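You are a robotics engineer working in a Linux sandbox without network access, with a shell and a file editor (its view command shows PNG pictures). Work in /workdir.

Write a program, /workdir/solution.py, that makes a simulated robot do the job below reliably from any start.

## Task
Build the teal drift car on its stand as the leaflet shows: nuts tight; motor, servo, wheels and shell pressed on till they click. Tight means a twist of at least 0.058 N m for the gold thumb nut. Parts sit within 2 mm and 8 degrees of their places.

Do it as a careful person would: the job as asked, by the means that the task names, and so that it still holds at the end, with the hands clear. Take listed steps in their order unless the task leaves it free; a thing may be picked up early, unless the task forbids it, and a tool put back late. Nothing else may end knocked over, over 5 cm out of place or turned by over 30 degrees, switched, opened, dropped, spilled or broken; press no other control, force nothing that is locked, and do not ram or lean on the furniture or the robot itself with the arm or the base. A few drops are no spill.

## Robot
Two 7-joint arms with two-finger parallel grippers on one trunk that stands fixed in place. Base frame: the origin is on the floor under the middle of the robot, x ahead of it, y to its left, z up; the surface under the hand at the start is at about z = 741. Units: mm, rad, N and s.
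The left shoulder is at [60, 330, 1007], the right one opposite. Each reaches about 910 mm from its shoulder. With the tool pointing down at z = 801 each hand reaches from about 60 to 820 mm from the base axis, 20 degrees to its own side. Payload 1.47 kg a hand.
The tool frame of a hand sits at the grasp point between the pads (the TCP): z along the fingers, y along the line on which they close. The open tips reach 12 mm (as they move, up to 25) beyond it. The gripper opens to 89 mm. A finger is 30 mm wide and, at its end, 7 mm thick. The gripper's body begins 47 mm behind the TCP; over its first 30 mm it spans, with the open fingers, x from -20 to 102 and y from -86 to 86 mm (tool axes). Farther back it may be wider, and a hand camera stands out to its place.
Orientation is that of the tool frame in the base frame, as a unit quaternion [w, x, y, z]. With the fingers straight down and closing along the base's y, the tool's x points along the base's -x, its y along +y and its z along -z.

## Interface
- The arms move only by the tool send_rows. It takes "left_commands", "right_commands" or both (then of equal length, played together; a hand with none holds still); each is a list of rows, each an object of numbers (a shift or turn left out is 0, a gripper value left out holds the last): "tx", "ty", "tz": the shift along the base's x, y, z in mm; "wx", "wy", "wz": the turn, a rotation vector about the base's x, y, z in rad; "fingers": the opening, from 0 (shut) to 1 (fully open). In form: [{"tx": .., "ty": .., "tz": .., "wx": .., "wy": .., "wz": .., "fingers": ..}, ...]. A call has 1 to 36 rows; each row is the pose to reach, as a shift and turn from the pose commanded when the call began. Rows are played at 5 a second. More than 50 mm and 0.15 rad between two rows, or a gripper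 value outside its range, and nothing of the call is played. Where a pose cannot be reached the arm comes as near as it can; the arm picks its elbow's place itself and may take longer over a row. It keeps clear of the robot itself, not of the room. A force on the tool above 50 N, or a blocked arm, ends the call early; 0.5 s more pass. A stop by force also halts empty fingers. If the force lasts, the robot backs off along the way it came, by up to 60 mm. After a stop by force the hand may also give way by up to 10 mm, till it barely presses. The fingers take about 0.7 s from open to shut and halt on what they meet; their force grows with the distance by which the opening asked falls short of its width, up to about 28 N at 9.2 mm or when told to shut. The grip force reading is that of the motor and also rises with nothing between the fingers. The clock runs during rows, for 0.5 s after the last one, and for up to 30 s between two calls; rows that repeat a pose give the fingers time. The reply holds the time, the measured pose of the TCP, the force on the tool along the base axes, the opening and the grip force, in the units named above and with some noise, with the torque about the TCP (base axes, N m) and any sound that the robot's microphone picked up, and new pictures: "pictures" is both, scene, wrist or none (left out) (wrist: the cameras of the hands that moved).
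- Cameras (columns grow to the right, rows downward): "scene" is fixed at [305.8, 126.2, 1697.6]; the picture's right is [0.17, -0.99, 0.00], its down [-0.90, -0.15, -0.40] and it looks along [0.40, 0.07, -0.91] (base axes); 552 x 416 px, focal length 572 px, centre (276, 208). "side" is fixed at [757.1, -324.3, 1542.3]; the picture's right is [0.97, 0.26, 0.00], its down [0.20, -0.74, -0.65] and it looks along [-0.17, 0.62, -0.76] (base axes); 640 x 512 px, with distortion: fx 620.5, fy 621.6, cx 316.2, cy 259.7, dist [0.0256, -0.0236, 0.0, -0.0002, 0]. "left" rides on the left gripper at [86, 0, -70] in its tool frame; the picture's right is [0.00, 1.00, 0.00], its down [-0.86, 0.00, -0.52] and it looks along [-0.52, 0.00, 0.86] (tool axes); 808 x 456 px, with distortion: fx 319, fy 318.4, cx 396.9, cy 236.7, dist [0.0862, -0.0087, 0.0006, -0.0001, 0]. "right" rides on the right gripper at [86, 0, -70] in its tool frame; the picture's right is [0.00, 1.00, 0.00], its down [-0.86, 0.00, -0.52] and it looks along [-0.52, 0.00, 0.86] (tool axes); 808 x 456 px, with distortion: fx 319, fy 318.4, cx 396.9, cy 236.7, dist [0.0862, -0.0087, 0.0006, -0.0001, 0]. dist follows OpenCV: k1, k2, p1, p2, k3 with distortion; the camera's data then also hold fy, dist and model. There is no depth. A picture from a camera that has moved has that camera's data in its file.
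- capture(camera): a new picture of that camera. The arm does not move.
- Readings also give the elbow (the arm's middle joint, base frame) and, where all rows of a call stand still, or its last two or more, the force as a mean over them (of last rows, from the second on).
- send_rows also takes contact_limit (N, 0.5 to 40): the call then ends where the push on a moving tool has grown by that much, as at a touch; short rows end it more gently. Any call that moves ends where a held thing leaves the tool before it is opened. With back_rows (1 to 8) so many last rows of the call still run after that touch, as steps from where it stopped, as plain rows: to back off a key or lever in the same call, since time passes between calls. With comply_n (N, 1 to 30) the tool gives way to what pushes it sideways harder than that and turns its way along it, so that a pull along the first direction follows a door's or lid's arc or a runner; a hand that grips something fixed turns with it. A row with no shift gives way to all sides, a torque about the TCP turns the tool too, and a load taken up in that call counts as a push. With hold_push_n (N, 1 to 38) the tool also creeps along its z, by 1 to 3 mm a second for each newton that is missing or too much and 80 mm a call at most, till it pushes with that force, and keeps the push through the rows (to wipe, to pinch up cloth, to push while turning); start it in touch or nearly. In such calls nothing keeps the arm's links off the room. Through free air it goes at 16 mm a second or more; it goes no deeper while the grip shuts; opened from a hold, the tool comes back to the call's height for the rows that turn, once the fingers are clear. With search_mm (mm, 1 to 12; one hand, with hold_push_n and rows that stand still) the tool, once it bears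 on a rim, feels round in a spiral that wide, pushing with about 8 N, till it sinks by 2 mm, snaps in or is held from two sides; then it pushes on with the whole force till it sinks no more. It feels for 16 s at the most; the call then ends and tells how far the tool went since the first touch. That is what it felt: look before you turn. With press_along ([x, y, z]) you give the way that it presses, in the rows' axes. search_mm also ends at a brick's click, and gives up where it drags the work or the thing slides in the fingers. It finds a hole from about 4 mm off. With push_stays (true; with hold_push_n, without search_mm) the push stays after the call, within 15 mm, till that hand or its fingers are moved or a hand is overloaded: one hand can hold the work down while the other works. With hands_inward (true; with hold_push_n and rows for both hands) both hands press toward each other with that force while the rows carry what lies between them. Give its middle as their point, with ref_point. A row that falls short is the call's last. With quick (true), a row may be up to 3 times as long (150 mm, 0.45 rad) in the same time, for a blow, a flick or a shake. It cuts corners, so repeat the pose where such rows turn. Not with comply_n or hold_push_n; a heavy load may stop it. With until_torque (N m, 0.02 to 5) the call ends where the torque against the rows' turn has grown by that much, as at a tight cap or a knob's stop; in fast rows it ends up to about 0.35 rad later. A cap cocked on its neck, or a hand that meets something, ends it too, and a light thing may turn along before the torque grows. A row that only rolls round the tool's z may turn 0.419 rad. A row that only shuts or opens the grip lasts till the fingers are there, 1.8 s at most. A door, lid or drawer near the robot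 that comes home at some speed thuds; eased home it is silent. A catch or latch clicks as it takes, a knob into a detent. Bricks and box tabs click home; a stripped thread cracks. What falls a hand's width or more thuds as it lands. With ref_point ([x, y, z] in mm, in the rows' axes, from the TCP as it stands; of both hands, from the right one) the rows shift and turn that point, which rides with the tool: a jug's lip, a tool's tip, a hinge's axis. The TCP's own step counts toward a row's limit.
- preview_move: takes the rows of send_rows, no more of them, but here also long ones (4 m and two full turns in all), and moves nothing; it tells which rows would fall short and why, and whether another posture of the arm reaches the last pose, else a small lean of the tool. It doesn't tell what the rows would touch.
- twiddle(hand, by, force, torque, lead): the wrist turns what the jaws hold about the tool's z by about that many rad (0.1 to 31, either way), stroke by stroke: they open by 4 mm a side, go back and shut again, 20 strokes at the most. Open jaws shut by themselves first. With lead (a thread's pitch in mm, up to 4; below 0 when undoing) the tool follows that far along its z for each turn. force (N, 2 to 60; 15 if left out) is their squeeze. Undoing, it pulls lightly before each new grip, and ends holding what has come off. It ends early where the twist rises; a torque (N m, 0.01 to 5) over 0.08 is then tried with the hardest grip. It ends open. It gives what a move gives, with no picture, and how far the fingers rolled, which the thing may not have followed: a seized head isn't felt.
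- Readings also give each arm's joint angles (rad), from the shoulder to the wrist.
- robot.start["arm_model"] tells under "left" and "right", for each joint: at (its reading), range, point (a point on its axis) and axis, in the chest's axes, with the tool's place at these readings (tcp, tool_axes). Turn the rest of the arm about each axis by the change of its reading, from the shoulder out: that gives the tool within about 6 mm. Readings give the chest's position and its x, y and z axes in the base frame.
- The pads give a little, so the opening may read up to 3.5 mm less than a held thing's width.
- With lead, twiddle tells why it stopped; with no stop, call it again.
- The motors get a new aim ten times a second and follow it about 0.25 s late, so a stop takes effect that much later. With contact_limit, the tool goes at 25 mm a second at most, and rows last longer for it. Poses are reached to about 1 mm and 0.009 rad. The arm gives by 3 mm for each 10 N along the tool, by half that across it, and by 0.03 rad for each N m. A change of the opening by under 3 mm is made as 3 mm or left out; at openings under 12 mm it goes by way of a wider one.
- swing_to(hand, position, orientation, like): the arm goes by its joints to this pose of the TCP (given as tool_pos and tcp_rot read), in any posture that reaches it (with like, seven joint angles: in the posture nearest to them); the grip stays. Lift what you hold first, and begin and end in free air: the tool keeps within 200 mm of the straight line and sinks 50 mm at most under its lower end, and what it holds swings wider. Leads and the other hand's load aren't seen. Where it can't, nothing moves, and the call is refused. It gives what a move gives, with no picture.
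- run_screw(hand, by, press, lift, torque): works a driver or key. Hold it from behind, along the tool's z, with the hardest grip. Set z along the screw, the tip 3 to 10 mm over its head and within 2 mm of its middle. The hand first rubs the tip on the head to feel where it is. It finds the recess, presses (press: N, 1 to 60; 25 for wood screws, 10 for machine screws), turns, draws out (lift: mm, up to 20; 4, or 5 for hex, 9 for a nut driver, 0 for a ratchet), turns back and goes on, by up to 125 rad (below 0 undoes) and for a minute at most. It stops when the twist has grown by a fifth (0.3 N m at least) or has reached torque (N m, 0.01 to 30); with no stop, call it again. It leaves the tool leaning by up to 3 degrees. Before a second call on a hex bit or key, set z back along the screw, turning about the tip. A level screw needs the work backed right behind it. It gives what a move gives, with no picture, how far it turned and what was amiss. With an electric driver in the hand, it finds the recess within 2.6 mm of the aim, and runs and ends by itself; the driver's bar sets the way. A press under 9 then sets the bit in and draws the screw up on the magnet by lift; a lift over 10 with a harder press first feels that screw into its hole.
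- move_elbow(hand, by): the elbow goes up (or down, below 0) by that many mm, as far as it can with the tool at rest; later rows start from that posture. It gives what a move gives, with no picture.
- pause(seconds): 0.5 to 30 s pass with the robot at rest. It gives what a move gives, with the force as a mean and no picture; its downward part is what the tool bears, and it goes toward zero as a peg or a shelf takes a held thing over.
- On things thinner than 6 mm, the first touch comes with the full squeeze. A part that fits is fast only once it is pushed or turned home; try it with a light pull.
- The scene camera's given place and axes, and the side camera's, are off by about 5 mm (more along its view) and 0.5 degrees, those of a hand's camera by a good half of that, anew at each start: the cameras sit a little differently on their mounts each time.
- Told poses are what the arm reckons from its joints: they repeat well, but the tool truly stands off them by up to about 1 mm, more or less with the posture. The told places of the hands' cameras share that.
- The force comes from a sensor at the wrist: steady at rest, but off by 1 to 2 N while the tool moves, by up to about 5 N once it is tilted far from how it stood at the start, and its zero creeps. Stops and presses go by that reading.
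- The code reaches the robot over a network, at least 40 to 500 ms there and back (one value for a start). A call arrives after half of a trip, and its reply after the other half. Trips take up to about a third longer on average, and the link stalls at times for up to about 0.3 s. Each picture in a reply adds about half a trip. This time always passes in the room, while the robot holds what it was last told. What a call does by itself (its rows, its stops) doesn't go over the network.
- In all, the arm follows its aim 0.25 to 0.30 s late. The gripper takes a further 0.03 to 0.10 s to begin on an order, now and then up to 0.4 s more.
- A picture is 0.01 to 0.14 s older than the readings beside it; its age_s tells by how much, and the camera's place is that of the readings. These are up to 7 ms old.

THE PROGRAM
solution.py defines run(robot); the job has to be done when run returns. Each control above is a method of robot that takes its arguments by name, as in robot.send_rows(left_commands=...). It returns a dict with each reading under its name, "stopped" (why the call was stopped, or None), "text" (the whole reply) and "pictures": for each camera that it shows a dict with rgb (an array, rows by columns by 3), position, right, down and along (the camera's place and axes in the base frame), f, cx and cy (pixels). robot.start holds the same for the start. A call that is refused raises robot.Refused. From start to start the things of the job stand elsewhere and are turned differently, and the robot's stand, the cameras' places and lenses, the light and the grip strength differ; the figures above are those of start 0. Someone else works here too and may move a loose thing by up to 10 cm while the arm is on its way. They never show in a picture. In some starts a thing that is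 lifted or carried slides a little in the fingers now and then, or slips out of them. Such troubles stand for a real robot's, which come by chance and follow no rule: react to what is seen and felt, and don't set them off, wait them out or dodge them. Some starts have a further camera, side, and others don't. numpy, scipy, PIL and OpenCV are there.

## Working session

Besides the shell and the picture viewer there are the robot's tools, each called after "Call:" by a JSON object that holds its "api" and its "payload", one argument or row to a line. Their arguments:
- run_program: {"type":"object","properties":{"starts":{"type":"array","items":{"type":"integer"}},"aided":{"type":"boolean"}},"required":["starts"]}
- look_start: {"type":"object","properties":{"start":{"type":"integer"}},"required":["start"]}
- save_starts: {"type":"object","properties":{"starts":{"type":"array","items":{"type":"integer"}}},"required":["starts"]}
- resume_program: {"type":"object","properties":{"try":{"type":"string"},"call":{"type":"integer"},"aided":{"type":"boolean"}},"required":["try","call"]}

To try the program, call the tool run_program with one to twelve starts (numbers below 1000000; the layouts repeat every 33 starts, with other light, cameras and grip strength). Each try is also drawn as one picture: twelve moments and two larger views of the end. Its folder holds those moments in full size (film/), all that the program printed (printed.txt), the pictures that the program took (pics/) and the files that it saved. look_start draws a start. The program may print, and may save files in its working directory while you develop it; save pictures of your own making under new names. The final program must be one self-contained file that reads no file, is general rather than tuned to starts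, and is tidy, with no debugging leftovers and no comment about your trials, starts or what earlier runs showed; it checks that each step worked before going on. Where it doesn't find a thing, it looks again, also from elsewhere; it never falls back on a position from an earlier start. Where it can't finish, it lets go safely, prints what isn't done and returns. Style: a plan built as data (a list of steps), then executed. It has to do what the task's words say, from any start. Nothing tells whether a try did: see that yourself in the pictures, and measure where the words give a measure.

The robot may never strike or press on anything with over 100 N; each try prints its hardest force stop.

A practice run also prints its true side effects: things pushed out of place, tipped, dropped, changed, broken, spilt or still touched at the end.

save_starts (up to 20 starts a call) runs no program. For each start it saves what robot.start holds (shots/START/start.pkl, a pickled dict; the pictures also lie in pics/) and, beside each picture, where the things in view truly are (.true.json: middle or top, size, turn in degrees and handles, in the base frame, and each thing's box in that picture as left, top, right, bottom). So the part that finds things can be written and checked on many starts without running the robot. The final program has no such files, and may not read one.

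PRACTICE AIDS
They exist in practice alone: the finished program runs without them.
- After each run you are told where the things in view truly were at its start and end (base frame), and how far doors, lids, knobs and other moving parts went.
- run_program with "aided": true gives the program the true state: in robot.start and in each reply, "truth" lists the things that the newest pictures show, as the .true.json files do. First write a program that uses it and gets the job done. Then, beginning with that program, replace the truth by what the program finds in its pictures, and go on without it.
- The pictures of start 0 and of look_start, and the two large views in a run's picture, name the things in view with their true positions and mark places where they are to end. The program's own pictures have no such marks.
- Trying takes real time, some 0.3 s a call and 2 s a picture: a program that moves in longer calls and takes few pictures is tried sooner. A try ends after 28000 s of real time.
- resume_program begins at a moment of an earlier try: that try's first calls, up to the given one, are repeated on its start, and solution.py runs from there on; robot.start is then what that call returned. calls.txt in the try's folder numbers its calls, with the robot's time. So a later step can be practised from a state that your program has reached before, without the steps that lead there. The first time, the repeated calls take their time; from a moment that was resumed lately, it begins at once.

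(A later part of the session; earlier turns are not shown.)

Call:
{"api": "run_program", "payload": {
  "starts": [2,7,9,10,3,4],
  "aided": true
}}

```text
start 2: the program ran to its end; ended at 1501 s after 745 calls; force stops 0; side effects: kit wheel b2 is still touched; picture: runs/020_start2/film.png
truly, at the start (base frame, mm): green speed controller middle [432.0, 151.0, 745.0], turned -16.0 degrees; yellow battery middle [513.0, 244.0, 747.0], turned -61.0 degrees; pink foam bumper middle [765.0, 465.0, 747.0], turned -36.0 degrees; red top deck middle [680.0, 72.0, 754.0], turned -120.0 degrees; orange kit motor middle [550.0, 140.0, 750.0], turned -116.0 degrees; blue steering servo middle [663.0, 284.0, 749.0], turned 61.0 degrees; gold thumb nut middle [759.0, 369.0, 748.0], turned 22.0 degrees; gold thumb nut middle [448.0, -11.0, 746.0], turned 179.0 degrees; white-spoked kit wheel middle [563.0, 345.0, 758.0], turned -12.0 degrees; white-spoked kit wheel middle [606.0, 335.0, 758.0], turned -12.0 degrees; white-spoked kit wheel middle [590.0, 13.0, 758.0], turned -176.0 degrees; white-spoked kit wheel middle [634.0, 16.0, 758.0], turned -176.0 degrees; teal body shell middle [779.0, 237.0, 764.0], turned 178.0 degrees; wheel rack middle [583.0, 340.0, 746.0], turned -102.0 degrees; wheel rack middle [611.0, 14.0, 746.0], turned -86.0 degrees; kit chassis middle [655.0, 175.0, 810.0], turned -90.0 degrees
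truly, at the end (base frame, mm): green speed controller middle [668.0, 175.0, 804.0], turned -91.0 degrees; yellow battery middle [650.0, 175.0, 804.0], turned -91.0 degrees; pink foam bumper middle [588.0, 176.0, 804.0], turned 88.0 degrees; red top deck middle [659.0, 175.0, 812.0], turned 88.0 degrees; orange kit motor middle [718.0, 172.0, 807.0], turned -91.0 degrees; blue steering servo middle [623.0, 176.0, 806.0], turned -91.0 degrees; gold thumb nut middle [636.0, 175.0, 819.0], turned 123.0 degrees; gold thumb nut middle [683.0, 175.0, 819.0], turned -51.0 degrees; white-spoked kit wheel middle [701.0, 201.0, 806.0], turned -1.0 degrees; white-spoked kit wheel middle [610.0, 202.0, 806.0], turned -1.0 degrees; white-spoked kit wheel middle [590.0, 13.0, 758.0], turned -176.0 degrees; white-spoked kit wheel middle [608.0, 139.0, 805.0], turned 177.0 degrees; teal body shell middle [779.0, 237.0, 764.0], turned 178.0 degrees; kit chassis middle [655.0, 175.0, 810.0], turned -91.0 degrees; deck rest middle [680.0, 72.0, 747.0], turned -120.0 degrees; wheel rack middle [611.0, 14.0, 746.0], turned -86.0 degrees
set the speed controller in: the part slipped out of the fingers
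set the battery in: the part slipped out of the fingers
tighten the front nut: the nut does not come tight
tighten the rear nut: the nut does not come tight
Traceback (most recent call last):
  File "solution.py", line 2033, in run
    globals().get('experiment', real_run)(robot)
    ~~~~~~~~~~~~~~~~~~~~~~~~~~~~~~~~~~~~~^^^^^^^
  File "solution.py", line 1886, in run
    while left_to_do and builder.carry_out(left_to_do[0]):
                         ~~~~~~~~~~~~~~~~~^^^^^^^^^^^^^^^
  File "solution.py", line 2024, in dev_carry
    return real_carry(self, step, *a, **k)
  File "solution.py", line 1836, in carry_out
    thing = next((thing for thing in self.room.things if thing.seat is step.seat), None) or self.put_on(step)
                                                                                            ~~~~~~~~~~~^^^^^^
  File "solution.py", line 1807, in put_on
    frame, goal = self.insert(seat)
                  ~~~~~~~~~~~^^^^^^
  File "solution.py", line 1666, in insert
    view, held = self.refit_load(arm)
                 ~~~~~~~~~~~~~~~^^^^^
  File "solution.py", line 1524, in refit_load
    thing, view = arm.load, arm.look()
                            ~~~~~~~~^^
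  File "solution.py", line 858, in look
    view = View(self.robot.capture(camera=self.hand)['pictures'][self.hand], self.mount)
                ~~~~~~~~~~~~~~~~~~^^^^^^^^^^^^^^^^^^
  File "solution.py", line 1909, in call
    if self.time - self.t0 > CAP: raise SystemError('time cap')
                                  ^^^^^^^^^^^^^^^^^^^^^^^^^^^^^
SystemError: time cap

start 7: the program ran to its end; ended at 1501 s after 684 calls; force stops 0; side effects: none; picture: runs/020_start7/film.png
truly, at the start (base frame, mm): green speed controller middle [707.0, 221.0, 747.0], turned 103.0 degrees; yellow battery middle [545.0, 136.0, 747.0], turned 45.0 degrees; pink foam bumper middle [570.0, 402.0, 747.0], turned 81.0 degrees; red top deck middle [744.0, 43.0, 754.0], turned -111.0 degrees; orange kit motor middle [634.0, 239.0, 750.0], turned -113.0 degrees; blue steering servo middle [668.0, 372.0, 749.0], turned 93.0 degrees; gold thumb nut middle [711.0, 365.0, 748.0], turned -169.0 degrees; gold thumb nut middle [461.0, 46.0, 746.0], turned 47.0 degrees; white-spoked kit wheel middle [627.0, 317.0, 758.0], turned -23.0 degrees; white-spoked kit wheel middle [668.0, 300.0, 758.0], turned -23.0 degrees; white-spoked kit wheel middle [624.0, 21.0, 758.0], turned -171.0 degrees; white-spoked kit wheel middle [667.0, 28.0, 758.0], turned -171.0 degrees; teal body shell middle [544.0, -121.0, 764.0], turned 131.0 degrees; wheel rack middle [647.0, 309.0, 746.0], turned -113.0 degrees; kit chassis middle [655.0, 125.0, 810.0], turned -90.0 degrees
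truly, at the end (base frame, mm): green speed controller middle [668.0, 125.0, 804.0], turned 89.0 degrees; yellow battery middle [650.0, 125.0, 804.0], turned -92.0 degrees; pink foam bumper middle [588.0, 127.0, 804.0], turned -91.0 degrees; red top deck middle [659.0, 125.0, 812.0], turned -92.0 degrees; orange kit motor middle [718.0, 122.0, 807.0], turned -91.0 degrees; blue steering servo middle [623.0, 126.0, 806.0], turned -91.0 degrees; gold thumb nut middle [683.0, 125.0, 819.0], turned 23.0 degrees; gold thumb nut middle [636.0, 125.0, 819.0], turned -168.0 degrees; white-spoked kit wheel middle [627.0, 317.0, 758.0], turned -23.0 degrees; white-spoked kit wheel middle [668.0, 300.0, 758.0], turned -23.0 degrees; white-spoked kit wheel middle [624.0, 21.0, 758.0], turned -171.0 degrees; white-spoked kit wheel middle [667.0, 28.0, 758.0], turned -171.0 degrees; teal body shell middle [544.0, -121.0, 764.0], turned 131.0 degrees; kit chassis middle [655.0, 125.0, 810.0], turned -91.0 degrees; deck rest middle [744.0, 43.0, 747.0], turned -111.0 degrees; wheel rack middle [645.0, 24.0, 746.0], turned -80.0 degrees
tighten the front nut: the nut does not come tight
tighten the rear nut: the nut does not come tight
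Traceback (most recent call last):
  File "solution.py", line 2033, in run
    globals().get('experiment', real_run)(robot)
    ~~~~~~~~~~~~~~~~~~~~~~~~~~~~~~~~~~~~~^^^^^^^
  File "solution.py", line 1886, in run
    while left_to_do and builder.carry_out(left_to_do[0]):
                         ~~~~~~~~~~~~~~~~~^^^^^^^^^^^^^^^
  File "solution.py", line 2024, in dev_carry
    return real_carry(self, step, *a, **k)
  File "solution.py", line 1838, in carry_out
    step.after(self, step, thing)
    ~~~~~~~~~~^^^^^^^^^^^^^^^^^^^
  File "solution.py", line 1793, in screw_down
    tight = any(twist(grip.width - 5, high, 0.3) > 0.3 * TIGHT
  File "solution.py", line 1793, in <genexpr>
    tight = any(twist(grip.width - 5, high, 0.3) > 0.3 * TIGHT
                ~~~~~^^^^^^^^^^^^^^^^^^^^^^^^^^^
  File "solution.py", line 1784, in twist
    arm.follow(back + [first] * 2 + forth + [last] * 2, [opening] * (len(back) + 1) + [squeeze])
    ~~~~~~~~~~^^^^^^^^^^^^^^^^^^^^^^^^^^^^^^^^^^^^^^^^^^^^^^^^^^^^^^^^^^^^^^^^^^^^^^^^^^^^^^^^^^
  File "solution.py", line 816, in follow
    self.call('send_rows', bool(limits), **{f'{self.hand}_commands': rows}, **limits)
    ~~~~~~~~~^^^^^^^^^^^^^^^^^^^^^^^^^^^^^^^^^^^^^^^^^^^^^^^^^^^^^^^^^^^^^^^^^^^^^^^^
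  File "solution.py", line 788, in call
    self.note(getattr(self.robot, control)(**arguments))
              ~~~~~~~~~~~~~~~~~~~~~~~~~~~~^^^^^^^^^^^^^
  File "solution.py", line 1909, in call
    if self.time - self.t0 > CAP: raise SystemError('time cap')
                                  ^^^^^^^^^^^^^^^^^^^^^^^^^^^^^
SystemError: time cap

start 9: the program ran to its end; ended at 22 s after 14 calls; force stops 0; side effects: none; picture: runs/020_start9/film.png
truly, at the start (base frame, mm): green speed controller middle [702.0, 273.0, 747.0], turned 139.0 degrees; yellow battery middle [499.0, 123.0, 747.0], turned -172.0 degrees; pink foam bumper middle [636.0, 335.0, 747.0], turned -65.0 degrees; red top deck middle [761.0, -12.0, 754.0], turned -64.0 degrees; orange kit motor middle [627.0, 402.0, 750.0], turned -14.0 degrees; blue steering servo middle [564.0, 247.0, 749.0], turned -1.0 degrees; gold thumb nut middle [465.0, 87.0, 746.0], turned 121.0 degrees; gold thumb nut middle [772.0, 61.0, 748.0], turned 174.0 degrees; white-spoked kit wheel middle [626.0, 185.0, 758.0], turned 4.0 degrees; white-spoked kit wheel middle [670.0, 187.0, 758.0], turned 4.0 degrees; white-spoked kit wheel middle [547.0, 29.0, 758.0], turned -171.0 degrees; white-spoked kit wheel middle [590.0, 36.0, 758.0], turned -171.0 degrees; teal body shell middle [669.0, -159.0, 764.0], turned -155.0 degrees; green start lamp middle [540.0, -340.0, 755.0], turned -81.0 degrees; red start lamp middle [608.0, -310.0, 755.0], turned -84.0 degrees; wheel rack middle [568.0, 32.0, 746.0], turned -81.0 degrees
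truly, at the end (base frame, mm): green speed controller middle [702.0, 273.0, 747.0], turned 139.0 degrees; yellow battery middle [499.0, 123.0, 747.0], turned -172.0 degrees; pink foam bumper middle [636.0, 335.0, 747.0], turned -65.0 degrees; red top deck middle [761.0, -12.0, 754.0], turned -64.0 degrees; orange kit motor middle [627.0, 402.0, 750.0], turned -14.0 degrees; blue steering servo middle [564.0, 247.0, 749.0], turned -1.0 degrees; gold thumb nut middle [465.0, 87.0, 746.0], turned 121.0 degrees; gold thumb nut middle [772.0, 61.0, 748.0], turned 174.0 degrees; white-spoked kit wheel middle [626.0, 185.0, 758.0], turned 4.0 degrees; white-spoked kit wheel middle [670.0, 187.0, 758.0], turned 4.0 degrees; white-spoked kit wheel middle [547.0, 29.0, 758.0], turned -171.0 degrees; white-spoked kit wheel middle [590.0, 36.0, 758.0], turned -171.0 degrees; teal body shell middle [669.0, -159.0, 764.0], turned -155.0 degrees; kit chassis middle [655.0, 125.0, 810.0], turned -90.0 degrees; wheel rack middle [647.0, 186.0, 746.0], turned -86.0 degrees; wheel rack middle [568.0, 32.0, 746.0], turned -81.0 degrees
Traceback (most recent call last):
  File "solution.py", line 2033, in run
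    globals().get('experiment', real_run)(robot)
    ~~~~~~~~~~~~~~~~~~~~~~~~~~~~~~~~~~~~~^^^^^^^
  File "solution.py", line 1885, in run
    builder.find_stand()
    ~~~~~~~~~~~~~~~~~~^^
  File "solution.py", line 1441, in find_stand
    raise Trouble('the chassis is not found')
<run_path>.Trouble: the chassis is not found

start 10: the program ran to its end; ended at 532 s after 289 calls; force stops 0; side effects: none; picture: runs/020_start10/film.png
truly, at the start (base frame, mm): green speed controller middle [742.0, 143.0, 747.0], turned 83.0 degrees; yellow battery middle [631.0, 383.0, 747.0], turned 174.0 degrees; pink foam bumper middle [726.0, 45.0, 747.0], turned 87.0 degrees; red top deck middle [761.0, -9.0, 754.0], turned -98.0 degrees; orange kit motor middle [432.0, 151.0, 748.0], turned 176.0 degrees; blue steering servo middle [558.0, 120.0, 749.0], turned 171.0 degrees; gold thumb nut middle [755.0, 105.0, 748.0], turned -89.0 degrees; gold thumb nut middle [622.0, -30.0, 748.0], turned 162.0 degrees; white-spoked kit wheel middle [548.0, 277.0, 758.0], turned -14.0 degrees; white-spoked kit wheel middle [591.0, 266.0, 758.0], turned -14.0 degrees; white-spoked kit wheel middle [626.0, 21.0, 758.0], turned -168.0 degrees; white-spoked kit wheel middle [669.0, 30.0, 758.0], turned -168.0 degrees; teal body shell middle [584.0, -143.0, 764.0], turned 95.0 degrees; wheel rack middle [569.0, 271.0, 746.0], turned -104.0 degrees; kit chassis middle [655.0, 125.0, 810.0], turned -90.0 degrees; green start lamp middle [540.0, -340.0, 755.0], turned -81.0 degrees
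truly, at the end (base frame, mm): green speed controller middle [742.0, 143.0, 747.0], turned 83.0 degrees; yellow battery middle [631.0, 383.0, 747.0], turned 174.0 degrees; pink foam bumper middle [726.0, 45.0, 747.0], turned 87.0 degrees; red top deck middle [761.0, -9.0, 754.0], turned -98.0 degrees; orange kit motor middle [718.0, 123.0, 807.0], turned -90.0 degrees; blue steering servo middle [623.0, 125.0, 806.0], turned -90.0 degrees; gold thumb nut middle [755.0, 105.0, 748.0], turned -89.0 degrees; gold thumb nut middle [622.0, -30.0, 748.0], turned 162.0 degrees; white-spoked kit wheel middle [548.0, 277.0, 758.0], turned -14.0 degrees; white-spoked kit wheel middle [591.0, 266.0, 758.0], turned -14.0 degrees; white-spoked kit wheel middle [626.0, 21.0, 758.0], turned -168.0 degrees; white-spoked kit wheel middle [669.0, 30.0, 758.0], turned -168.0 degrees; teal body shell middle [584.0, -143.0, 764.0], turned 95.0 degrees; green start lamp middle [540.0, -340.0, 755.0], turned -81.0 degrees; wheel rack middle [569.0, 271.0, 746.0], turned -104.0 degrees; red start lamp middle [608.0, -310.0, 755.0], turned -84.0 degrees
press the motor in: the motor does not find its seat
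press the motor in: the motor does not find its seat
set the speed controller in: no clear way for the arm
set the speed controller in: no clear way for the arm
set the speed controller in: no clear way for the arm
set the speed controller in: no clear way for the arm
set the speed controller in: no clear way for the arm
set the speed controller in: no clear way for the arm
not done: set the speed controller in
not done: set the battery in
not done: set the bumper on its pins
not done: set the top deck on its studs
not done: tighten the front nut
not done: tighten the rear nut
not done: press the front right wheel on
not done: press the rear right wheel on
not done: press the front left wheel on
not done: press the rear left wheel on
not done: press the shell on

start 3: the program ran to its end; ended at 980 s after 429 calls; force stops 0; side effects: none; picture: runs/020_start3/film.png
truly, at the start (base frame, mm): green speed controller middle [790.0, 350.0, 747.0], turned 44.0 degrees; yellow battery middle [730.0, 230.0, 747.0], turned 30.0 degrees; pink foam bumper middle [684.0, 363.0, 747.0], turned 2.0 degrees; red top deck middle [763.0, 13.0, 754.0], turned -80.0 degrees; orange kit motor middle [777.0, 306.0, 750.0], turned 10.0 degrees; blue steering servo middle [709.0, 299.0, 749.0], turned -173.0 degrees; gold thumb nut middle [761.0, 159.0, 748.0], turned 22.0 degrees; gold thumb nut middle [793.0, 112.0, 748.0], turned -16.0 degrees; white-spoked kit wheel middle [536.0, 274.0, 758.0], turned 14.0 degrees; white-spoked kit wheel middle [579.0, 285.0, 758.0], turned 14.0 degrees; white-spoked kit wheel middle [587.0, 73.0, 758.0], turned 147.0 degrees; white-spoked kit wheel middle [623.0, 49.0, 758.0], turned 147.0 degrees; teal body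 shell middle [601.0, -60.0, 764.0], turned 70.0 degrees; wheel rack middle [557.0, 279.0, 746.0], turned -76.0 degrees; kit chassis middle [655.0, 125.0, 810.0], turned -90.0 degrees; wheel rack middle [604.0, 61.0, 746.0], turned -123.0 degrees
truly, at the end (base frame, mm): green speed controller middle [668.0, 125.0, 804.0], turned 89.0 degrees; yellow battery middle [650.0, 126.0, 804.0], turned 89.0 degrees; pink foam bumper middle [588.0, 127.0, 804.0], turned 90.0 degrees; red top deck middle [659.0, 125.0, 812.0], turned -91.0 degrees; orange kit motor middle [718.0, 122.0, 807.0], turned -90.0 degrees; blue steering servo middle [623.0, 126.0, 806.0], turned -90.0 degrees; gold thumb nut middle [761.0, 159.0, 748.0], turned 22.0 degrees; gold thumb nut middle [636.0, 126.0, 819.0], turned -93.0 degrees; white-spoked kit wheel middle [536.0, 274.0, 758.0], turned 14.0 degrees; white-spoked kit wheel middle [579.0, 285.0, 758.0], turned 14.0 degrees; white-spoked kit wheel middle [587.0, 73.0, 758.0], turned 147.0 degrees; white-spoked kit wheel middle [623.0, 49.0, 758.0], turned 147.0 degrees; teal body shell middle [601.0, -60.0, 764.0], turned 70.0 degrees; green start lamp middle [540.0, -340.0, 755.0], turned -81.0 degrees; wheel rack middle [557.0, 279.0, 746.0], turned -76.0 degrees; red start lamp middle [608.0, -310.0, 755.0], turned -84.0 degrees
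tighten the front nut: the part slipped out of the fingers
tighten the front nut: the nut does not come tight
tighten the rear nut: no clear way for the arm
tighten the rear nut: no clear way for the arm
tighten the rear nut: no clear way for the arm
tighten the rear nut: no clear way for the arm
tighten the rear nut: no clear way for the arm
tighten the rear nut: no clear way for the arm
not done: tighten the rear nut
not done: press the front right wheel on
not done: press the rear right wheel on
not done: press the front left wheel on
not done: press the rear left wheel on
not done: press the shell on

start 4: the program ran to its end; ended at 166 s after 91 calls; force stops 0; side effects: none; picture: runs/020_start4/film.png
truly, at the start (base frame, mm): green speed controller middle [519.0, 103.0, 747.0], turned 11.0 degrees; yellow battery middle [754.0, 68.0, 747.0], turned 42.0 degrees; pink foam bumper middle [566.0, 147.0, 747.0], turned -59.0 degrees; red top deck middle [759.0, -2.0, 754.0], turned -82.0 degrees; orange kit motor middle [627.0, 55.0, 750.0], turned 140.0 degrees; blue steering servo middle [649.0, 169.0, 749.0], turned -167.0 degrees; gold thumb nut middle [653.0, 280.0, 748.0], turned -140.0 degrees; gold thumb nut middle [559.0, 90.0, 748.0], turned 69.0 degrees; white-spoked kit wheel middle [547.0, 233.0, 758.0], turned -5.0 degrees; white-spoked kit wheel middle [591.0, 229.0, 758.0], turned -5.0 degrees; white-spoked kit wheel middle [537.0, -39.0, 758.0], turned -161.0 degrees; white-spoked kit wheel middle [579.0, -24.0, 758.0], turned -161.0 degrees; teal body shell middle [707.0, -74.0, 764.0], turned 84.0 degrees; wheel rack middle [568.0, 231.0, 746.0], turned -95.0 degrees; kit chassis middle [655.0, 125.0, 810.0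], turned -90.0 degrees; wheel rack middle [557.0, -32.0, 746.0], turned -71.0 degrees
truly, at the end (base frame, mm): green speed controller middle [519.0, 103.0, 747.0], turned 11.0 degrees; yellow battery middle [754.0, 68.0, 747.0], turned 42.0 degrees; pink foam bumper middle [566.0, 147.0, 747.0], turned -59.0 degrees; red top deck middle [759.0, -2.0, 754.0], turned -82.0 degrees; orange kit motor middle [627.0, 55.0, 750.0], turned 140.0 degrees; blue steering servo middle [649.0, 169.0, 749.0], turned -167.0 degrees; gold thumb nut middle [653.0, 280.0, 748.0], turned -140.0 degrees; gold thumb nut middle [559.0, 90.0, 748.0], turned 69.0 degrees; white-spoked kit wheel middle [547.0, 233.0, 758.0], turned -5.0 degrees; white-spoked kit wheel middle [591.0, 229.0, 758.0], turned -5.0 degrees; white-spoked kit wheel middle [537.0, -39.0, 758.0], turned -161.0 degrees; white-spoked kit wheel middle [579.0, -24.0, 758.0], turned -161.0 degrees; teal body shell middle [707.0, -74.0, 764.0], turned 84.0 degrees; green start lamp middle [540.0, -340.0, 755.0], turned -81.0 degrees; wheel rack middle [568.0, 231.0, 746.0], turned -95.0 degrees; yellow start lamp middle [593.0, -375.0, 755.0], turned -95.0 degrees
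press the motor in: no clear way for the arm
press the motor in: no clear way for the arm
press the motor in: no clear way for the arm
press the motor in: no clear way for the arm
press the motor in: no clear way for the arm
press the motor in: no clear way for the arm
not done: press the motor in
not done: press the servo in
not done: set the speed controller in
not done: set the battery in
not done: set the bumper on its pins
not done: set the top deck on its studs
not done: tighten the front nut
not done: tighten the rear nut
not done: press the front right wheel on
not done: press the rear right wheel on
not done: press the front left wheel on
not done: press the rear left wheel on
not done: press the shell on
```

```bash
cd /workdir; grep stroke runs/020_start2/notes.txt | cut -c1-90 | awk '{print $2,$4,$5,$6}' | tr '\n' '|' | cut -c1-5000; echo; grep rolls runs/020*/notes.txt | cut -c1-100; grep -A75 'front right wheel' runs/020_start2/notes.txt | head -130 | cut -c1-160
```

```text
416s] 1.50 7.80 -0.00|423s] 1.50 7.80 -0.01|430s] 1.50 7.80 0.00|437s] 1.50 7.80 0.00|444s] 1.50 7.80 0.01|451s] 1.50 7.80 -0.00|458s] 1.50 7.80 0.01|465s] 1.50 7.80 -0.01|471s] 1.50 7.80 0.00|478s] 1.50 7.80 -0.01|485s] 1.50 7.80 -0.00|492s] 1.50 7.80 -0.01|498s] 1.50 7.80 -0.02|506s] 1.50 7.80 0.00|512s] 1.50 7.80 0.00|519s] 1.50 7.80 -0.00|526s] 1.50 7.80 0.00|533s] 1.50 7.80 -0.01|540s] 1.50 7.80 0.01|547s] 1.50 7.80 0.01|555s] 1.50 7.80 0.01|562s] 1.50 7.80 0.03|569s] -1.00 0 0.04|574s] -1.00 0 0.04|580s] 1.50 7.80 0.02|587s] -1.00 0 0.04|592s] -1.00 0 0.03|598s] 1.50 7.80 0.00|604s] 1.50 7.80 0.00|611s] 1.50 7.80 -0.00|618s] 1.50 7.80 -0.01|625s] 1.50 7.80 -0.01|632s] 1.50 7.80 0.01|639s] 1.50 7.80 0.00|678s] 1.50 7.80 0.01|685s] 1.50 7.80 -0.01|692s] 1.50 7.80 0.01|699s] 1.50 7.80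 -0.00|706s] 1.50 7.80 0.00|713s] 1.50 7.80 0.02|720s] -1.00 0 0.07|726s] -1.00 0 0.06|731s] -1.00 0 0.04|736s] 1.50 7.80 0.02|744s] -1.00 0 0.08|749s] -1.00 0 0.06|754s] -1.00 0 0.05|760s] 1.50 7.80 0.01|767s] 1.50 7.80 0.01|774s] 1.50 7.80 0.01|781s] 1.50 7.80 0.01|787s] 1.50 7.80 0.02|794s] -1.00 0 0.05|800s] -1.00 0 0.08|805s] -1.00 0 0.06|854s] 0.50 7.80 -0.00|859s] 0.50 7.80 -0.01|863s] 0.50 7.80 -0.01|868s] 0.50 7.80 0.00|872s] 0.50 7.80 -0.01|877s] 0.50 7.80 -0.01|882s] 0.50 7.80 -0.01|886s] 0.50 7.80 -0.01|891s] 0.50 7.80 -0.01|896s] 0.50 7.80 -0.00|900s] 0.50 7.80 -0.01|905s] 0.50 7.80 -0.01|910s] 0.50 7.80 -0.01|914s] 0.50 7.80 -0.01|919s] 0.50 7.80 -0.01|923s] 0.50 7.80 -0.01|928s] 0.50 7.80 -0.01|933s] 0.50 7.80 -0.01|937s] 0.50 7.80 -0.01|942s] 0.50 7.80 -0.01|946s] 0.50 7.80 -0.01|951s] 0.50 7.80 -0.01|956s] 0.50 7.80 -0.01|960s] 0.50 7.80 -0.01|965s] 0.50 7.80 -0.01|969s] 0.50 7.80 -0.01|974s] 0.50 7.80 -0.01|978s] 0.50 7.80 -0.01|983s] 0.50 7.80 -0.01|988s] 0.50 7.80 -0.01|992s] 0.50 7.80 -0.00|997s] 0.50 7.80 -0.00|1001s] 0.50 7.80 -0.01|1006s] 0.50 7.80 0.00|1011s] 0.50 7.80 -0.00|1015s] 0.50 7.80 -0.01|1020s] 0.50 7.80 -0.01|1024s] 0.50 7.80 -0.01|1029s] 0.50 7.80 -0.02|1034s] 0.50 7.80 0.00|1039s] 0.50 7.80 -0.01|1043s] 0.50 7.80 -0.01|1048s] 0.50 7.80 -0.01|1052s] 0.50 7.80 -0.01|1057s] 0.50 7.80 -0.01|1062s] 0.50 7.80 -0.01|1066s] 0.50 7.80 -0.01|1071s] 0.50 7.80 -0.02|1075s] 0.50 7.80 -0.01|1080s] 0.50 7.80 -0.02|1084s] 0.50 7.80 0.00|1089s] 0.50 7.80 -0.00|1094s] 0.50 7.80 0.00|1098s] 0.50 7.80 -0.01|1103s] 0.50 7.80 -0.02|1108s] 0.50 7.80 -0.02|1112s] 0.50 7.80 -0.01|1117s] 0.50 7.80 -0.01|1122s] 0.50 7.80 -0.01|1126s] 0.50 7.80 0.01|1131s] 0.50 7.80 -0.00|1135s] 0.50 7.80 -0.01|1140s] 0.50 7.80 -0.01|1145s] 0.50 7.80 -0.01|1149s] 0.50 7.80 0.00|1154s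] 0.50 7.80 -0.01|1158s] 0.50 7.80 0.00|1163s] 0.50 7.80 -0.01|1167s] 0.50 7.80 -0.02|1172s] 0.50 7.80 0.00|1177s] 0.50 7.80 -0.02|1181s] 0.50 7.80 -0.01|1186s] 0.50 7.80 -0.01|1190s] 0.50 7.80 0.00|1195s] 0.50 7.80 0.01|1200s] 0.50 7.80 -0.01|1204s] 0.50 7.80 -0.01|1209s] 0.50 7.80 -0.01|1214s] 0.50 7.80 -0.00|1218s] 0.50 7.80 -0.01|1223s] 0.50 7.80 -0.01|1227s] 0.50 7.80 -0.01|1232s] 0.50 7.80 -0.00|1237s] 0.50 7.80 0.03|1242s] 0.00 0 0.04|1248s] 0.00 0 0.05|1252s] 0.50 7.80 0.01|1257s] 0.50 7.80 -0.01|1262s] 0.50 7.80 -0.01|1266s] 0.50 7.80 -0.01|1271s] 0.50 7.80 0.01|1275s] 0.50 7.80 -0.01|1310s] 0.50 7.80 0.03|1316s] 0.00 0 0.05|1321s] 0.00 0 0.04|1326s] 0.50 7.80 0.01|1330s] 0.50 7.80 -0.01|1335s] 0.50 7.80 0.04|1340s] 0.00 0 0.06|1346s] 0.00 0 0.05|1350s] 0.50 7.80 0.05|1356s] 0.00 0 0.07|1361s] 0.00 0 0.05|1366s] 0.50 7.80 0.03|1371s] 0.00 0 0.04|1376s] 0.00 0 0.05|1381s] 0.50 7.80 0.02|1386s] 0.00 0 0.06|1392s] 0.00 0 0.06|1397s] 0.00 0 0.07|

runs/020_start2/notes.txt:[281 408s]   rolls -1.50 1.50 [ 0.   0.  29.1] [127.28 127.28   0.  ]
runs/020_start2/notes.txt:[367 670s]   rolls -1.50 1.50 [ 0.   0.  29.1] [127.28 127.28   0.  ]
runs/020_start2/notes.txt:[440 847s]   rolls -0.50 0.50 [ 0.   0.  27.6] [127.28 127.28   0.  ]
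runs/020_start2/notes.txt:[642 1303s]   rolls -0.50 0.50 [ 0.   0.  27.6] [127.28 127.28   0.  ]
runs/020_start3/notes.txt:[247 436s]   rolls -1.50 1.50 [ 0.   0.  29.1] [127.28 127.28   0.  ]
runs/020_start3/notes.txt:[330 705s]   rolls -1.50 1.50 [ 0.   0.  29.1] [127.28 127.28   0.  ]
runs/020_start7/notes.txt:[211 307s]   rolls -1.50 1.50 [ 0.   0.  29.1] [127.28 127.28   0.  ]
runs/020_start7/notes.txt:[292 554s]   rolls -1.50 1.50 [ 0.   0.  29.1] [127.28 127.28   0.  ]
runs/020_start7/notes.txt:[379 787s]   rolls -0.50 0.50 [ 0.   0.  27.6] [127.28 127.28   0.  ]
runs/020_start7/notes.txt:[579 1248s]   rolls -0.50 0.50 [ 0.   0.  27.6] [127.28 127.28   0.  ]
[682 1401s] == press the front right wheel on
[682 1401s]  take wheel left at [605.27 335.85 758.5 ] cost 2.7 axis 0 off -10 depth 3.0 tilt 0 open +12
[686 1412s]   shows 0.69
[686 1412s]   hover [ 0.23  0.   -0.02  0.13  0.09 -0.08]
[688 1414s]   near [-0.41 -0.01 -0.06  0.   -0.02  0.  ] 0.77
[688 1414s]   shows 0.71
[689 1416s]   down [ 0.15  0.57  0.66  0.04 -0.12 -0.2 ] [-0.2 -0.1  0.1] None
[694 1422s]   held [ 0.05  0.34 -0.39] [ 0.    0.08 -0.22] 0.97 0.74 24.90
[694 1422s]   car [-0.18 -0.1   0.08  0.02  0.01 -1.59] 0.68
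[696 1424s]   held [ 0.05  0.33 -0.38] [ 0.    0.09 -0.12] 0.94 0.76 24.90
[696 1424s]   car [-0.11 -0.23 -0.13 -0.08  0.07 -1.49] 0.63
[698 1427s]   felt [-0.43  0.39 -0.26] [-0.3  1.4  0.1] []
[699 1428s]   push 8 [-0.63 -0.11  0.04] [-0.4  7.2  0.7] []
[700 1430s]   push 12 [-0.83 -0.61  0.34] [0.1 9.8 0. ] []
[701 1431s]   push 16 [-0.73 -1.31  0.74] [ 0.  14.5  0.4] []
[702 1432s]    HEARD snap
[702 1432s]   push 20 [-0.63 -2.91  1.04] [ 0.1 18.2  0.3] ['snap']
[707 1439s]   car [ 0.19 -0.11  0.15  0.05 -0.06  1.07] 0.67
[707 1439s]   inspect [0.02 0.21 0.02] 0.19 0.40 1.00 0.73
[707 1439s] == press the rear right wheel on
[707 1439s]  take wheel left at [561.88 345.41 758.45] cost 0.7 axis 0 off -4 depth 3.0 tilt 0 open +12
[710 1447s]   shows 0.70
[710 1447s]   hover [-0.11 -0.15 -0.13  0.11  0.35 -0.08]
[712 1450s]   near [-0.17 -0.01 -0.04  0.   -0.3   0.  ] 0.82
[712 1450s]   shows 0.72
[713 1452s]   down [-0.06  0.3  -0.06  0.11 -0.11  0.16] [ 0.1 -0.1 -0.2] None
[719 1458s]   held [-0.01  0.31 -0.03] [ 0.   -0.23 -0.25] 1.00 0.77 24.90
[719 1458s]   car [-0.1  -0.13 -0.18  0.02 -0.04  1.16] 0.73
[721 1460s]   held [ 0.01  0.3  -0.04] [ 0.   -0.25 -0.1 ] 0.92 0.73 24.90
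[721 1460s]   car [-0.04 -0.27 -0.04  0.08 -0.15  1.14] 0.68
[723 1464s]   felt [0.81 0.73 0.04] [0.  2.6 0.1] []
[724 1465s]   push 8 [0.61 0.33 0.04] [1.2 6.4 0.2] []
[725 1466s]   push 12 [ 0.61 -0.17  0.74] [ 0.3 11.5  0. ] []
[726 1468s]    HEARD snap
[726 1468s]   push 16 [ 0.61 -1.37  1.34] [-0.8 14.4  1.4] ['snap']
[731 1474s]   car [ 0.13 -0.22 -0.36  0.   -0.   -1.33] 0.75
[731 1474s]   inspect [ 0.05  0.29 -0.  ] 0.25 0.40 1.00 0.75
[731 1474s] == press the front left wheel on
[731 1474s]  take wheel left at [633.66  16.11 759.06] cost 2.7 axis 0 off -10 depth 3.0 tilt 0 open +12
[735 1486s]   shows 0.60
[735 1486s]   hover [ 0.13  0.19 -0.25  0.17 -0.02  0.04]
[737 1489s]   near [ 0.   -0.03 -0.46 -0.   -0.39  0.  ] 0.92
[737 1489s]   shows 0.69
[738 1491s]   down [ 0.2  -0.33 -0.33 -0.18 -0.23  0.  ] [-0.2  0.   0.1] None
[744 1498s]   held [-0.17  0.39  0.16] [ 0.   -1.45 -0.06] 0.99 0.79 24.90
[744 1498s]   car [ 0.52  0.27  0.22  0.04 -0.02 -1.25] 0.68
[745 1501s] Traceback (most recent call last):
  File "solution.py", line 2033, in run
    globals().get('experiment', real_run)(robot)
    ~~~~~~~~~~~~~~~~~~~~~~~~~~~~~~~~~~~~~^^^^^^^
  File "solution.py", line 1886, in run
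    while left_to_do and builder.carry_out(left_to_do[0]):
                         ~~~~~~~~~~~~~~~~~^^^^^^^^^^^^^^^
  File "solution.py", line 2024, in dev_carry
    return real_carry(self, step, *a, **k)
  File "solution.py", line 1836, in carry_out
    thing = next((thing for thing in self.room.things if thing.seat is step.seat), None) or self.put_on(step)
                                                                                            ~~~~~~~~~~~^^^^^^
  File "solution.py", line 1807, in put_on
    frame, goal = self.insert(seat)
                  ~~~~~~~~~~~^^^^^^
  File "solution.py", line 1666, in insert
    view, held = self.refit_load(arm)
                 ~~~~~~~~~~~~~~~^^^^^
  File "solution.py", line 1524, in refit_load
    thing, view = arm.load, arm.look()
                            ~~~~~~~~^^
  File "solution.py", line 858, in look
    view = View(self.robot.capture(camera=self.hand)['pictures'][self.hand], self.mount)
                ~~~~~~~~~~~~~~~~~~^^^^^^^^^^^^^^^^^^
  File "solution.py", line 1909, in call
    if self.time - self.t0 > CAP: raise SystemError('time cap')
                                  ^^^^^^^^^^^^^^^^^^^^^^^^^^^^^
SystemError: time cap

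[745 1501s] END cpu 69.98 wall 1315.61
```

View /workdir/runs/020_start2/film.png

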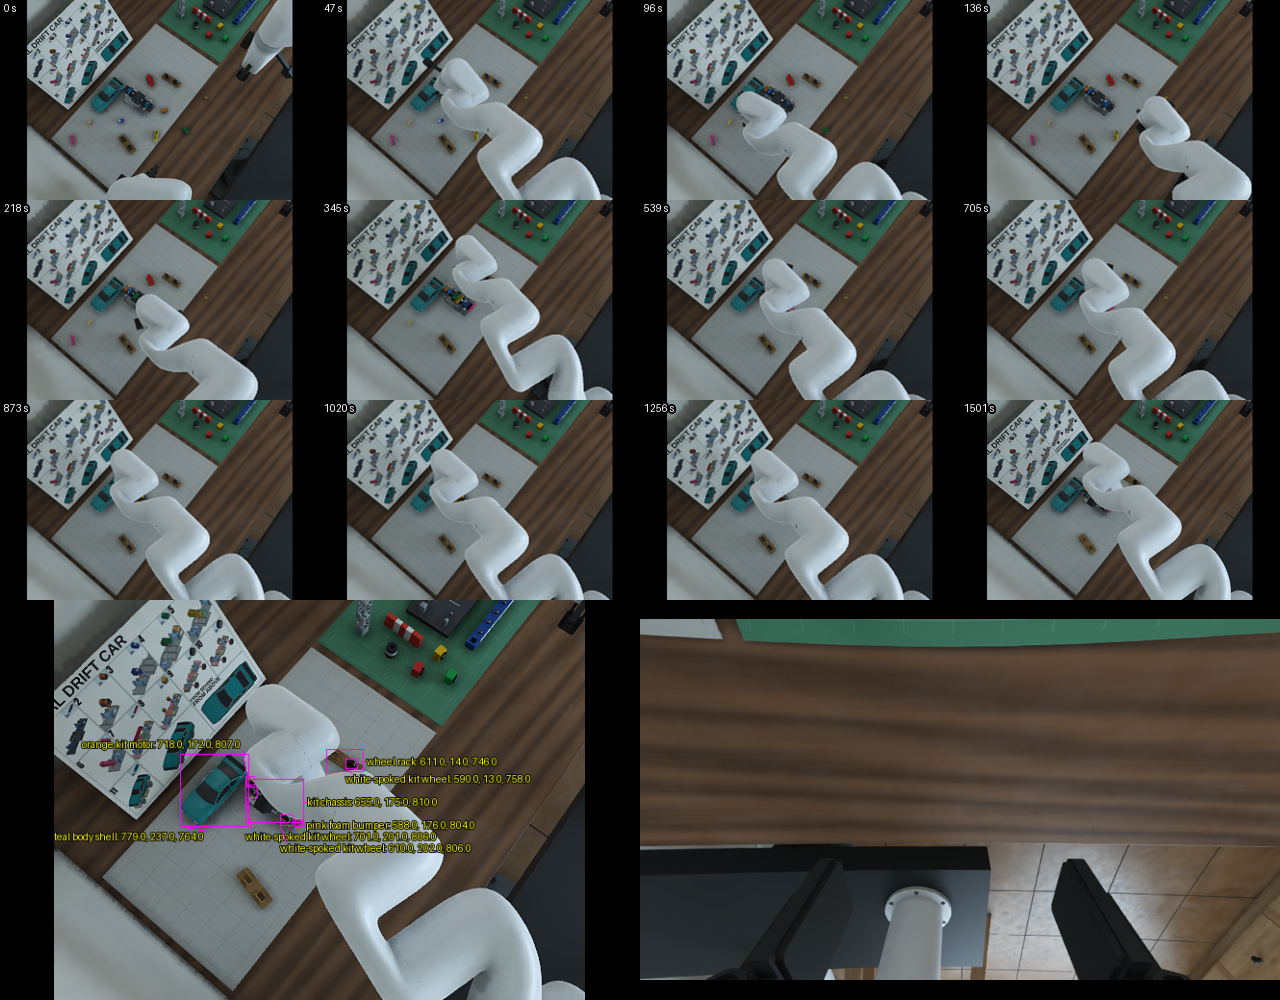

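```bash
cd /workdir && cat runs/020_start9/notes.txt | head -3 | cut -c1-200; echo; grep -v stroke runs/020_start10/notes.txt | head -75 | cut -c1-170; echo; head -12 runs/020_start4/notes.txt | cut -c1-400; grep -A6 'rear nut' runs/020_start3/notes.txt | cut -c1-300
```

```text
[14 22s] calibrated left [ 0.49 -0.51 -0.27 -0.47  0.18  0.05] 741.91 1279 6
[14 22s] car [655.54 127.75 797.22] [-1.06  0.01 -0.14] 0.47
[14 22s] Traceback (most recent call last):

[14 27s] calibrated left [-0.07  1.12  2.95 -0.35  0.11 -0.35] 741.82 1178 6
[14 27s] car [655.48 124.63 797.  ] [ 0.01 -0.07  0.06] 0.75
[14 27s] stock shell(584,-144,762) top d(761,-10,754) rest(761,-10,748) rack(569,271,746) wheel(591,265,758) wheel(548,277,758) rack(647,24,746) wheel(626,20,759) wheel(6
[14 27s] == press the motor in
[14 27s]  take motor left at [436.45 150.28 747.77] cost 1.2 axis 0 off 3 depth 3.0 tilt 0 open +12
[18 44s]   shows 0.73
[18 44s]   options [np.float64(0.73), np.float64(0.55)]
[18 44s]   hover [-0.04  0.01 -0.04  0.02  0.01 -0.87]
[20 47s]   near [ 0.08  0.02 -0.01 -0.   -0.   -0.77] 0.67
[20 47s]   shows 0.73
[21 50s]   down [-0.04 -0.19 -0.22  0.54 -0.06 -0.28] [ 0.1  0.5 -0.2] None
[30 62s]   held [-0.    0.49 -0.07] [-0.02 -0.21  1.18] 0.30 0.50 28.10
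[30 62s]   car [ 0.23 -0.16  0.02  0.01  0.02 -0.19] 0.75
[32 64s]   held [-0.01 -0.51 -0.57] [-0.05 -0.11  0.19] 0.27 0.48 28.10
[32 64s]   car [ 0.25 -0.28  0.2   0.07  0.08 -0.4 ] 0.75
[36 71s]   felt [ 0.64 -0.25 10.46] [ 2.  -0.5  4.1] []
[39 76s]   felt [-0.36 -0.24 10.56] [0.  0.  4.3] []
[42 80s]   felt [-0.06 -0.16 11.26] [ 1.4 -0.1  3.7] []
[45 85s]   felt [ 0.13 -0.25 10.96] [ 0.1 -0.2  4.1] []
[48 90s]   felt [-0.35  0.05 10.86] [0.2 0.1 4.1] []
[51 94s]   felt [0.24 0.17 9.16] [ 1.4 -0.5  4.4] []
[54 99s]   felt [ 0.14 -0.07 11.36] [-1.2  1.3  4.5] []
[57 104s]   felt [-0.07 -0.34 10.66] [0.1 0.4 4. ] []
[60 108s]   felt [-0.14 -0.06 11.36] [ 1.1 -0.3  4.4] []
[63 113s]   felt [-0.34 -0.24 10.76] [ 0.  -0.6  4.4] []
[66 117s]   felt [ 0.03 -0.26 11.26] [ 1.5 -0.3  4.2] []
[69 122s]   felt [ 0.04 -0.35 10.76] [-0.2 -0.3  5. ] []
[70 124s] TROUBLE the motor does not find its seat
[73 127s]   held [-0.02  0.48 -0.62] [-0.04 -0.19  1.32] 0.32 0.44 28.10
[73 127s]   car [ 0.27 -0.21  0.12 -0.02  0.07 -0.22] 0.73
[75 130s]   held [-0.02 -0.21 -0.35] [-0.05  0.12  0.62] 0.32 0.48 28.10
[75 130s]   car [ 0.61 -0.53  0.21  0.03  0.15 -0.1 ] 0.76
[78 135s]   felt [ 0.12 -0.37 10.33] [ 3.5 -0.5  3.7] []
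[81 140s]   felt [ 0.22 -0.15 10.23] [ 0.3 -0.9  3.7] []
[84 145s]   felt [ 0.22  0.21 10.73] [ 1.1 -0.1  3.9] []
[88 151s]   felt [-0.    0.03 10.53] [-0.6 -0.1  5.2] []
[91 155s]   felt [-0.06 -0.07 10.53] [-0.1 -0.3  4.5] []
[95 161s]   felt [0.32 0.17 9.03] [1.3 0.3 4.7] []
[99 167s]   felt [ 0.32  0.49 10.83] [-0.4  0.   6.6] []
[102 172s]   felt [-0.2   0.05 10.13] [0.4 0.2 4.4] []
[105 177s]   felt [ 0.34  0.01 10.83] [0.8 0.1 3.9] []
[108 181s]   felt [ 0.14 -0.25 10.03] [ 1.  -0.6  4.8] []
[111 186s]   felt [ 0.09 -0.79 10.73] [ 1.4 -0.9  4.3] []
[114 190s]   felt [-0.08 -0.57 10.53] [ 0.8 -1.   4.1] []
[115 192s] TROUBLE the motor does not find its seat
[121 201s]   held [-0.02 -0.11 -0.74] [ 0.01 -0.07 -0.36] 0.28 0.35 28.40
[123 206s]   laid [ 0.07  0.27 -2.25 -0.08 -0.21 -0.16] [0.  0.4 0.6] stop
[125 209s]  take motor left at [520.07  -0.65 749.71] cost 1.2 axis 0 off 3 depth 4.5 tilt 0 open +12
[128 213s]   shows 0.21
[128 213s]   options [np.float64(0.25), np.float64(0.56)]
[128 213s]   hover [  5.74  -0.59   0.     0.     0.   311.31]
[128 213s]  take motor left at [519.55  -1.98 749.71] cost 1.2 axis 0 off 3 depth 4.5 tilt 0 open +12
[131 220s]   shows 0.43
[131 220s]   options [np.float64(0.63), np.float64(0.44)]
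[131 220s]   hover [ 0.18  2.08  0.07  0.01  0.04 -0.37]
[133 223s]   near [ 0.22 -0.1   0.   -0.    0.    1.1 ] 0.78
[133 223s]   shows 0.62
[134 225s]   down [ 0.51 -0.52  0.21  0.16 -0.22  0.29] [-0.3 -0.1  0.1] None
[142 239s]   held [-0.05  0.68  0.84] [ 0.1   0.01 -0.01] 0.64 0.68 28.10
[142 239s]   car [ 0.12 -0.22  0.07 -0.02  0.01 -0.93] 0.77
[144 242s]   held [-0.06  0.65  0.81] [ 0.12 -0.17  0.37] 0.66 0.72 28.10
[144 242s]   car [ 0.1   0.02 -0.03  0.01 -0.01 -0.65] 0.77
[147 247s]   felt [ 0.21 -0.6   0.61] [ 0.2 -0.3  4.5] []
[152 255s]   car [ 0.59 -0.28 -0.05 -0.01 -0.04 -0.18] 0.77
[152 255s]   inspect [ 0.96 -0.18  0.84] 0.38 0.50 0.61 0.73
[155 258s]   car [ 0.44 -0.04  0.07  0.01  0.03 -0.43] 0.67
[158 263s]   push 8 [-0.1  0.  -0.2] [ 0.5 -0.2  6.4] []
[159 265s]   push 12 [-0.1 -0.1 -0.4] [ 0.1 -0.2 12.1] []
[160 266s]   push 16 [-0.1 -0.4 -0.5] [ 0.   0.1 16.6] []
[161 268s]    HEARD snap
[161 268s]   push 20 [-0.5  0.1 -1.6] [-0.4  0.1 17.8] ['snap']
[163 272s] == press the servo in
[163 272s]  relocating to [505.   119.63 741.82] [  0.   0. 180.] 2.14 None
[163 272s]  take servo left at [557.74 119.05 748.91] cost 1.9 axis 1 off -0 depth 3.0 tilt 0 open +12
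[168 284s]   shows 0.60

[14 22s] calibrated left [-1.28 -0.48 -0.6   0.04  0.02 -0.34] 742.35 1198 6
[14 22s] car [655.71 125.57 797.23] [ 0.16 -0.07  0.07] 0.80
[14 22s] stock shell(708,-74,763) top d(759,-2,755) rest(759,-2,748) rack(558,-31,747) wheel(537,-38,759) wheel(579,-23,759) rack(569,232,746) wheel(547,234,759) wheel(591,230,759) batte(754,69,748) bumpe(566,147,747) speed(520,104,748) servo(649,170,749) motor(628,56,750) nut(653,281,748) nut(560,90,748)
[14 22s] == press the motor in
[14 22s]  take motor left at [627.61  55.88 750.12] cost 1.1 axis 0 off 3 depth 3.0 tilt 0 open +12
[15 30s] TROUBLE no clear way for the arm
[29 52s] stock shell(708,-74,763) top d(759,-2,754) rest(759,-2,748) rack(558,-31,747) wheel(537,-38,759) wheel(579,-23,759) rack(569,231,747) wheel(547,233,759) wheel(591,230,759) batte(754,69,748) bumpe(566,148,747) speed(519,104,748) servo(649,170,749) motor(627,56,750) nut(653,281,748) nut(560,90,748)
[29 52s]  take motor left at [627.48  55.98 750.08] cost 1.1 axis 0 off 3 depth 3.0 tilt 0 open +12
[30 60s] TROUBLE no clear way for the arm
[44 80s] stock shell(708,-74,762) top d(759,-1,754) rest(759,-1,748) rack(558,-31,747) wheel(537,-38,759) wheel(579,-23,759) rack(569,232,746) wheel(547,234,759) wheel(591,230,759) batte(754,69,747) bumpe(566,147,747) speed(519,104,747) servo(649,170,750) motor(628,56,750) nut(653,281,748) nut(560,90,748)
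[44 80s]  take motor left at [627.52  55.8  750.02] cost 1.1 axis 0 off 3 depth 3.0 tilt 0 open +12
[45 86s] TROUBLE no clear way for the arm
[350 765s] == tighten the rear nut
[350 765s]  relocating to [685.   240.05 742.  ] [0. 0. 0.] 2.41 None
[350 765s]  take nut left at [760.81 158.41 748.05] cost 1.6 axis 0 off -10 depth 4.5 tilt 0 open +12
[351 774s] TROUBLE no clear way for the arm
[365 793s] stock shell(601,-60,762) rack(558,279,746) wheel(536,274,758) wheel(579,285,758) rack(605,61,746) wheel(623,49,758) wheel(586,73,759) rest(763,14,748) nut(761,158,748)
[365 793s]  relocating to [685.   240.05 742.  ] [0. 0. 0.] 2.42 None
[365 793s]  take nut left at [760.97 158.43 748.04] cost 1.6 axis 0 off -10 depth 4.5 tilt 0 open +12
```

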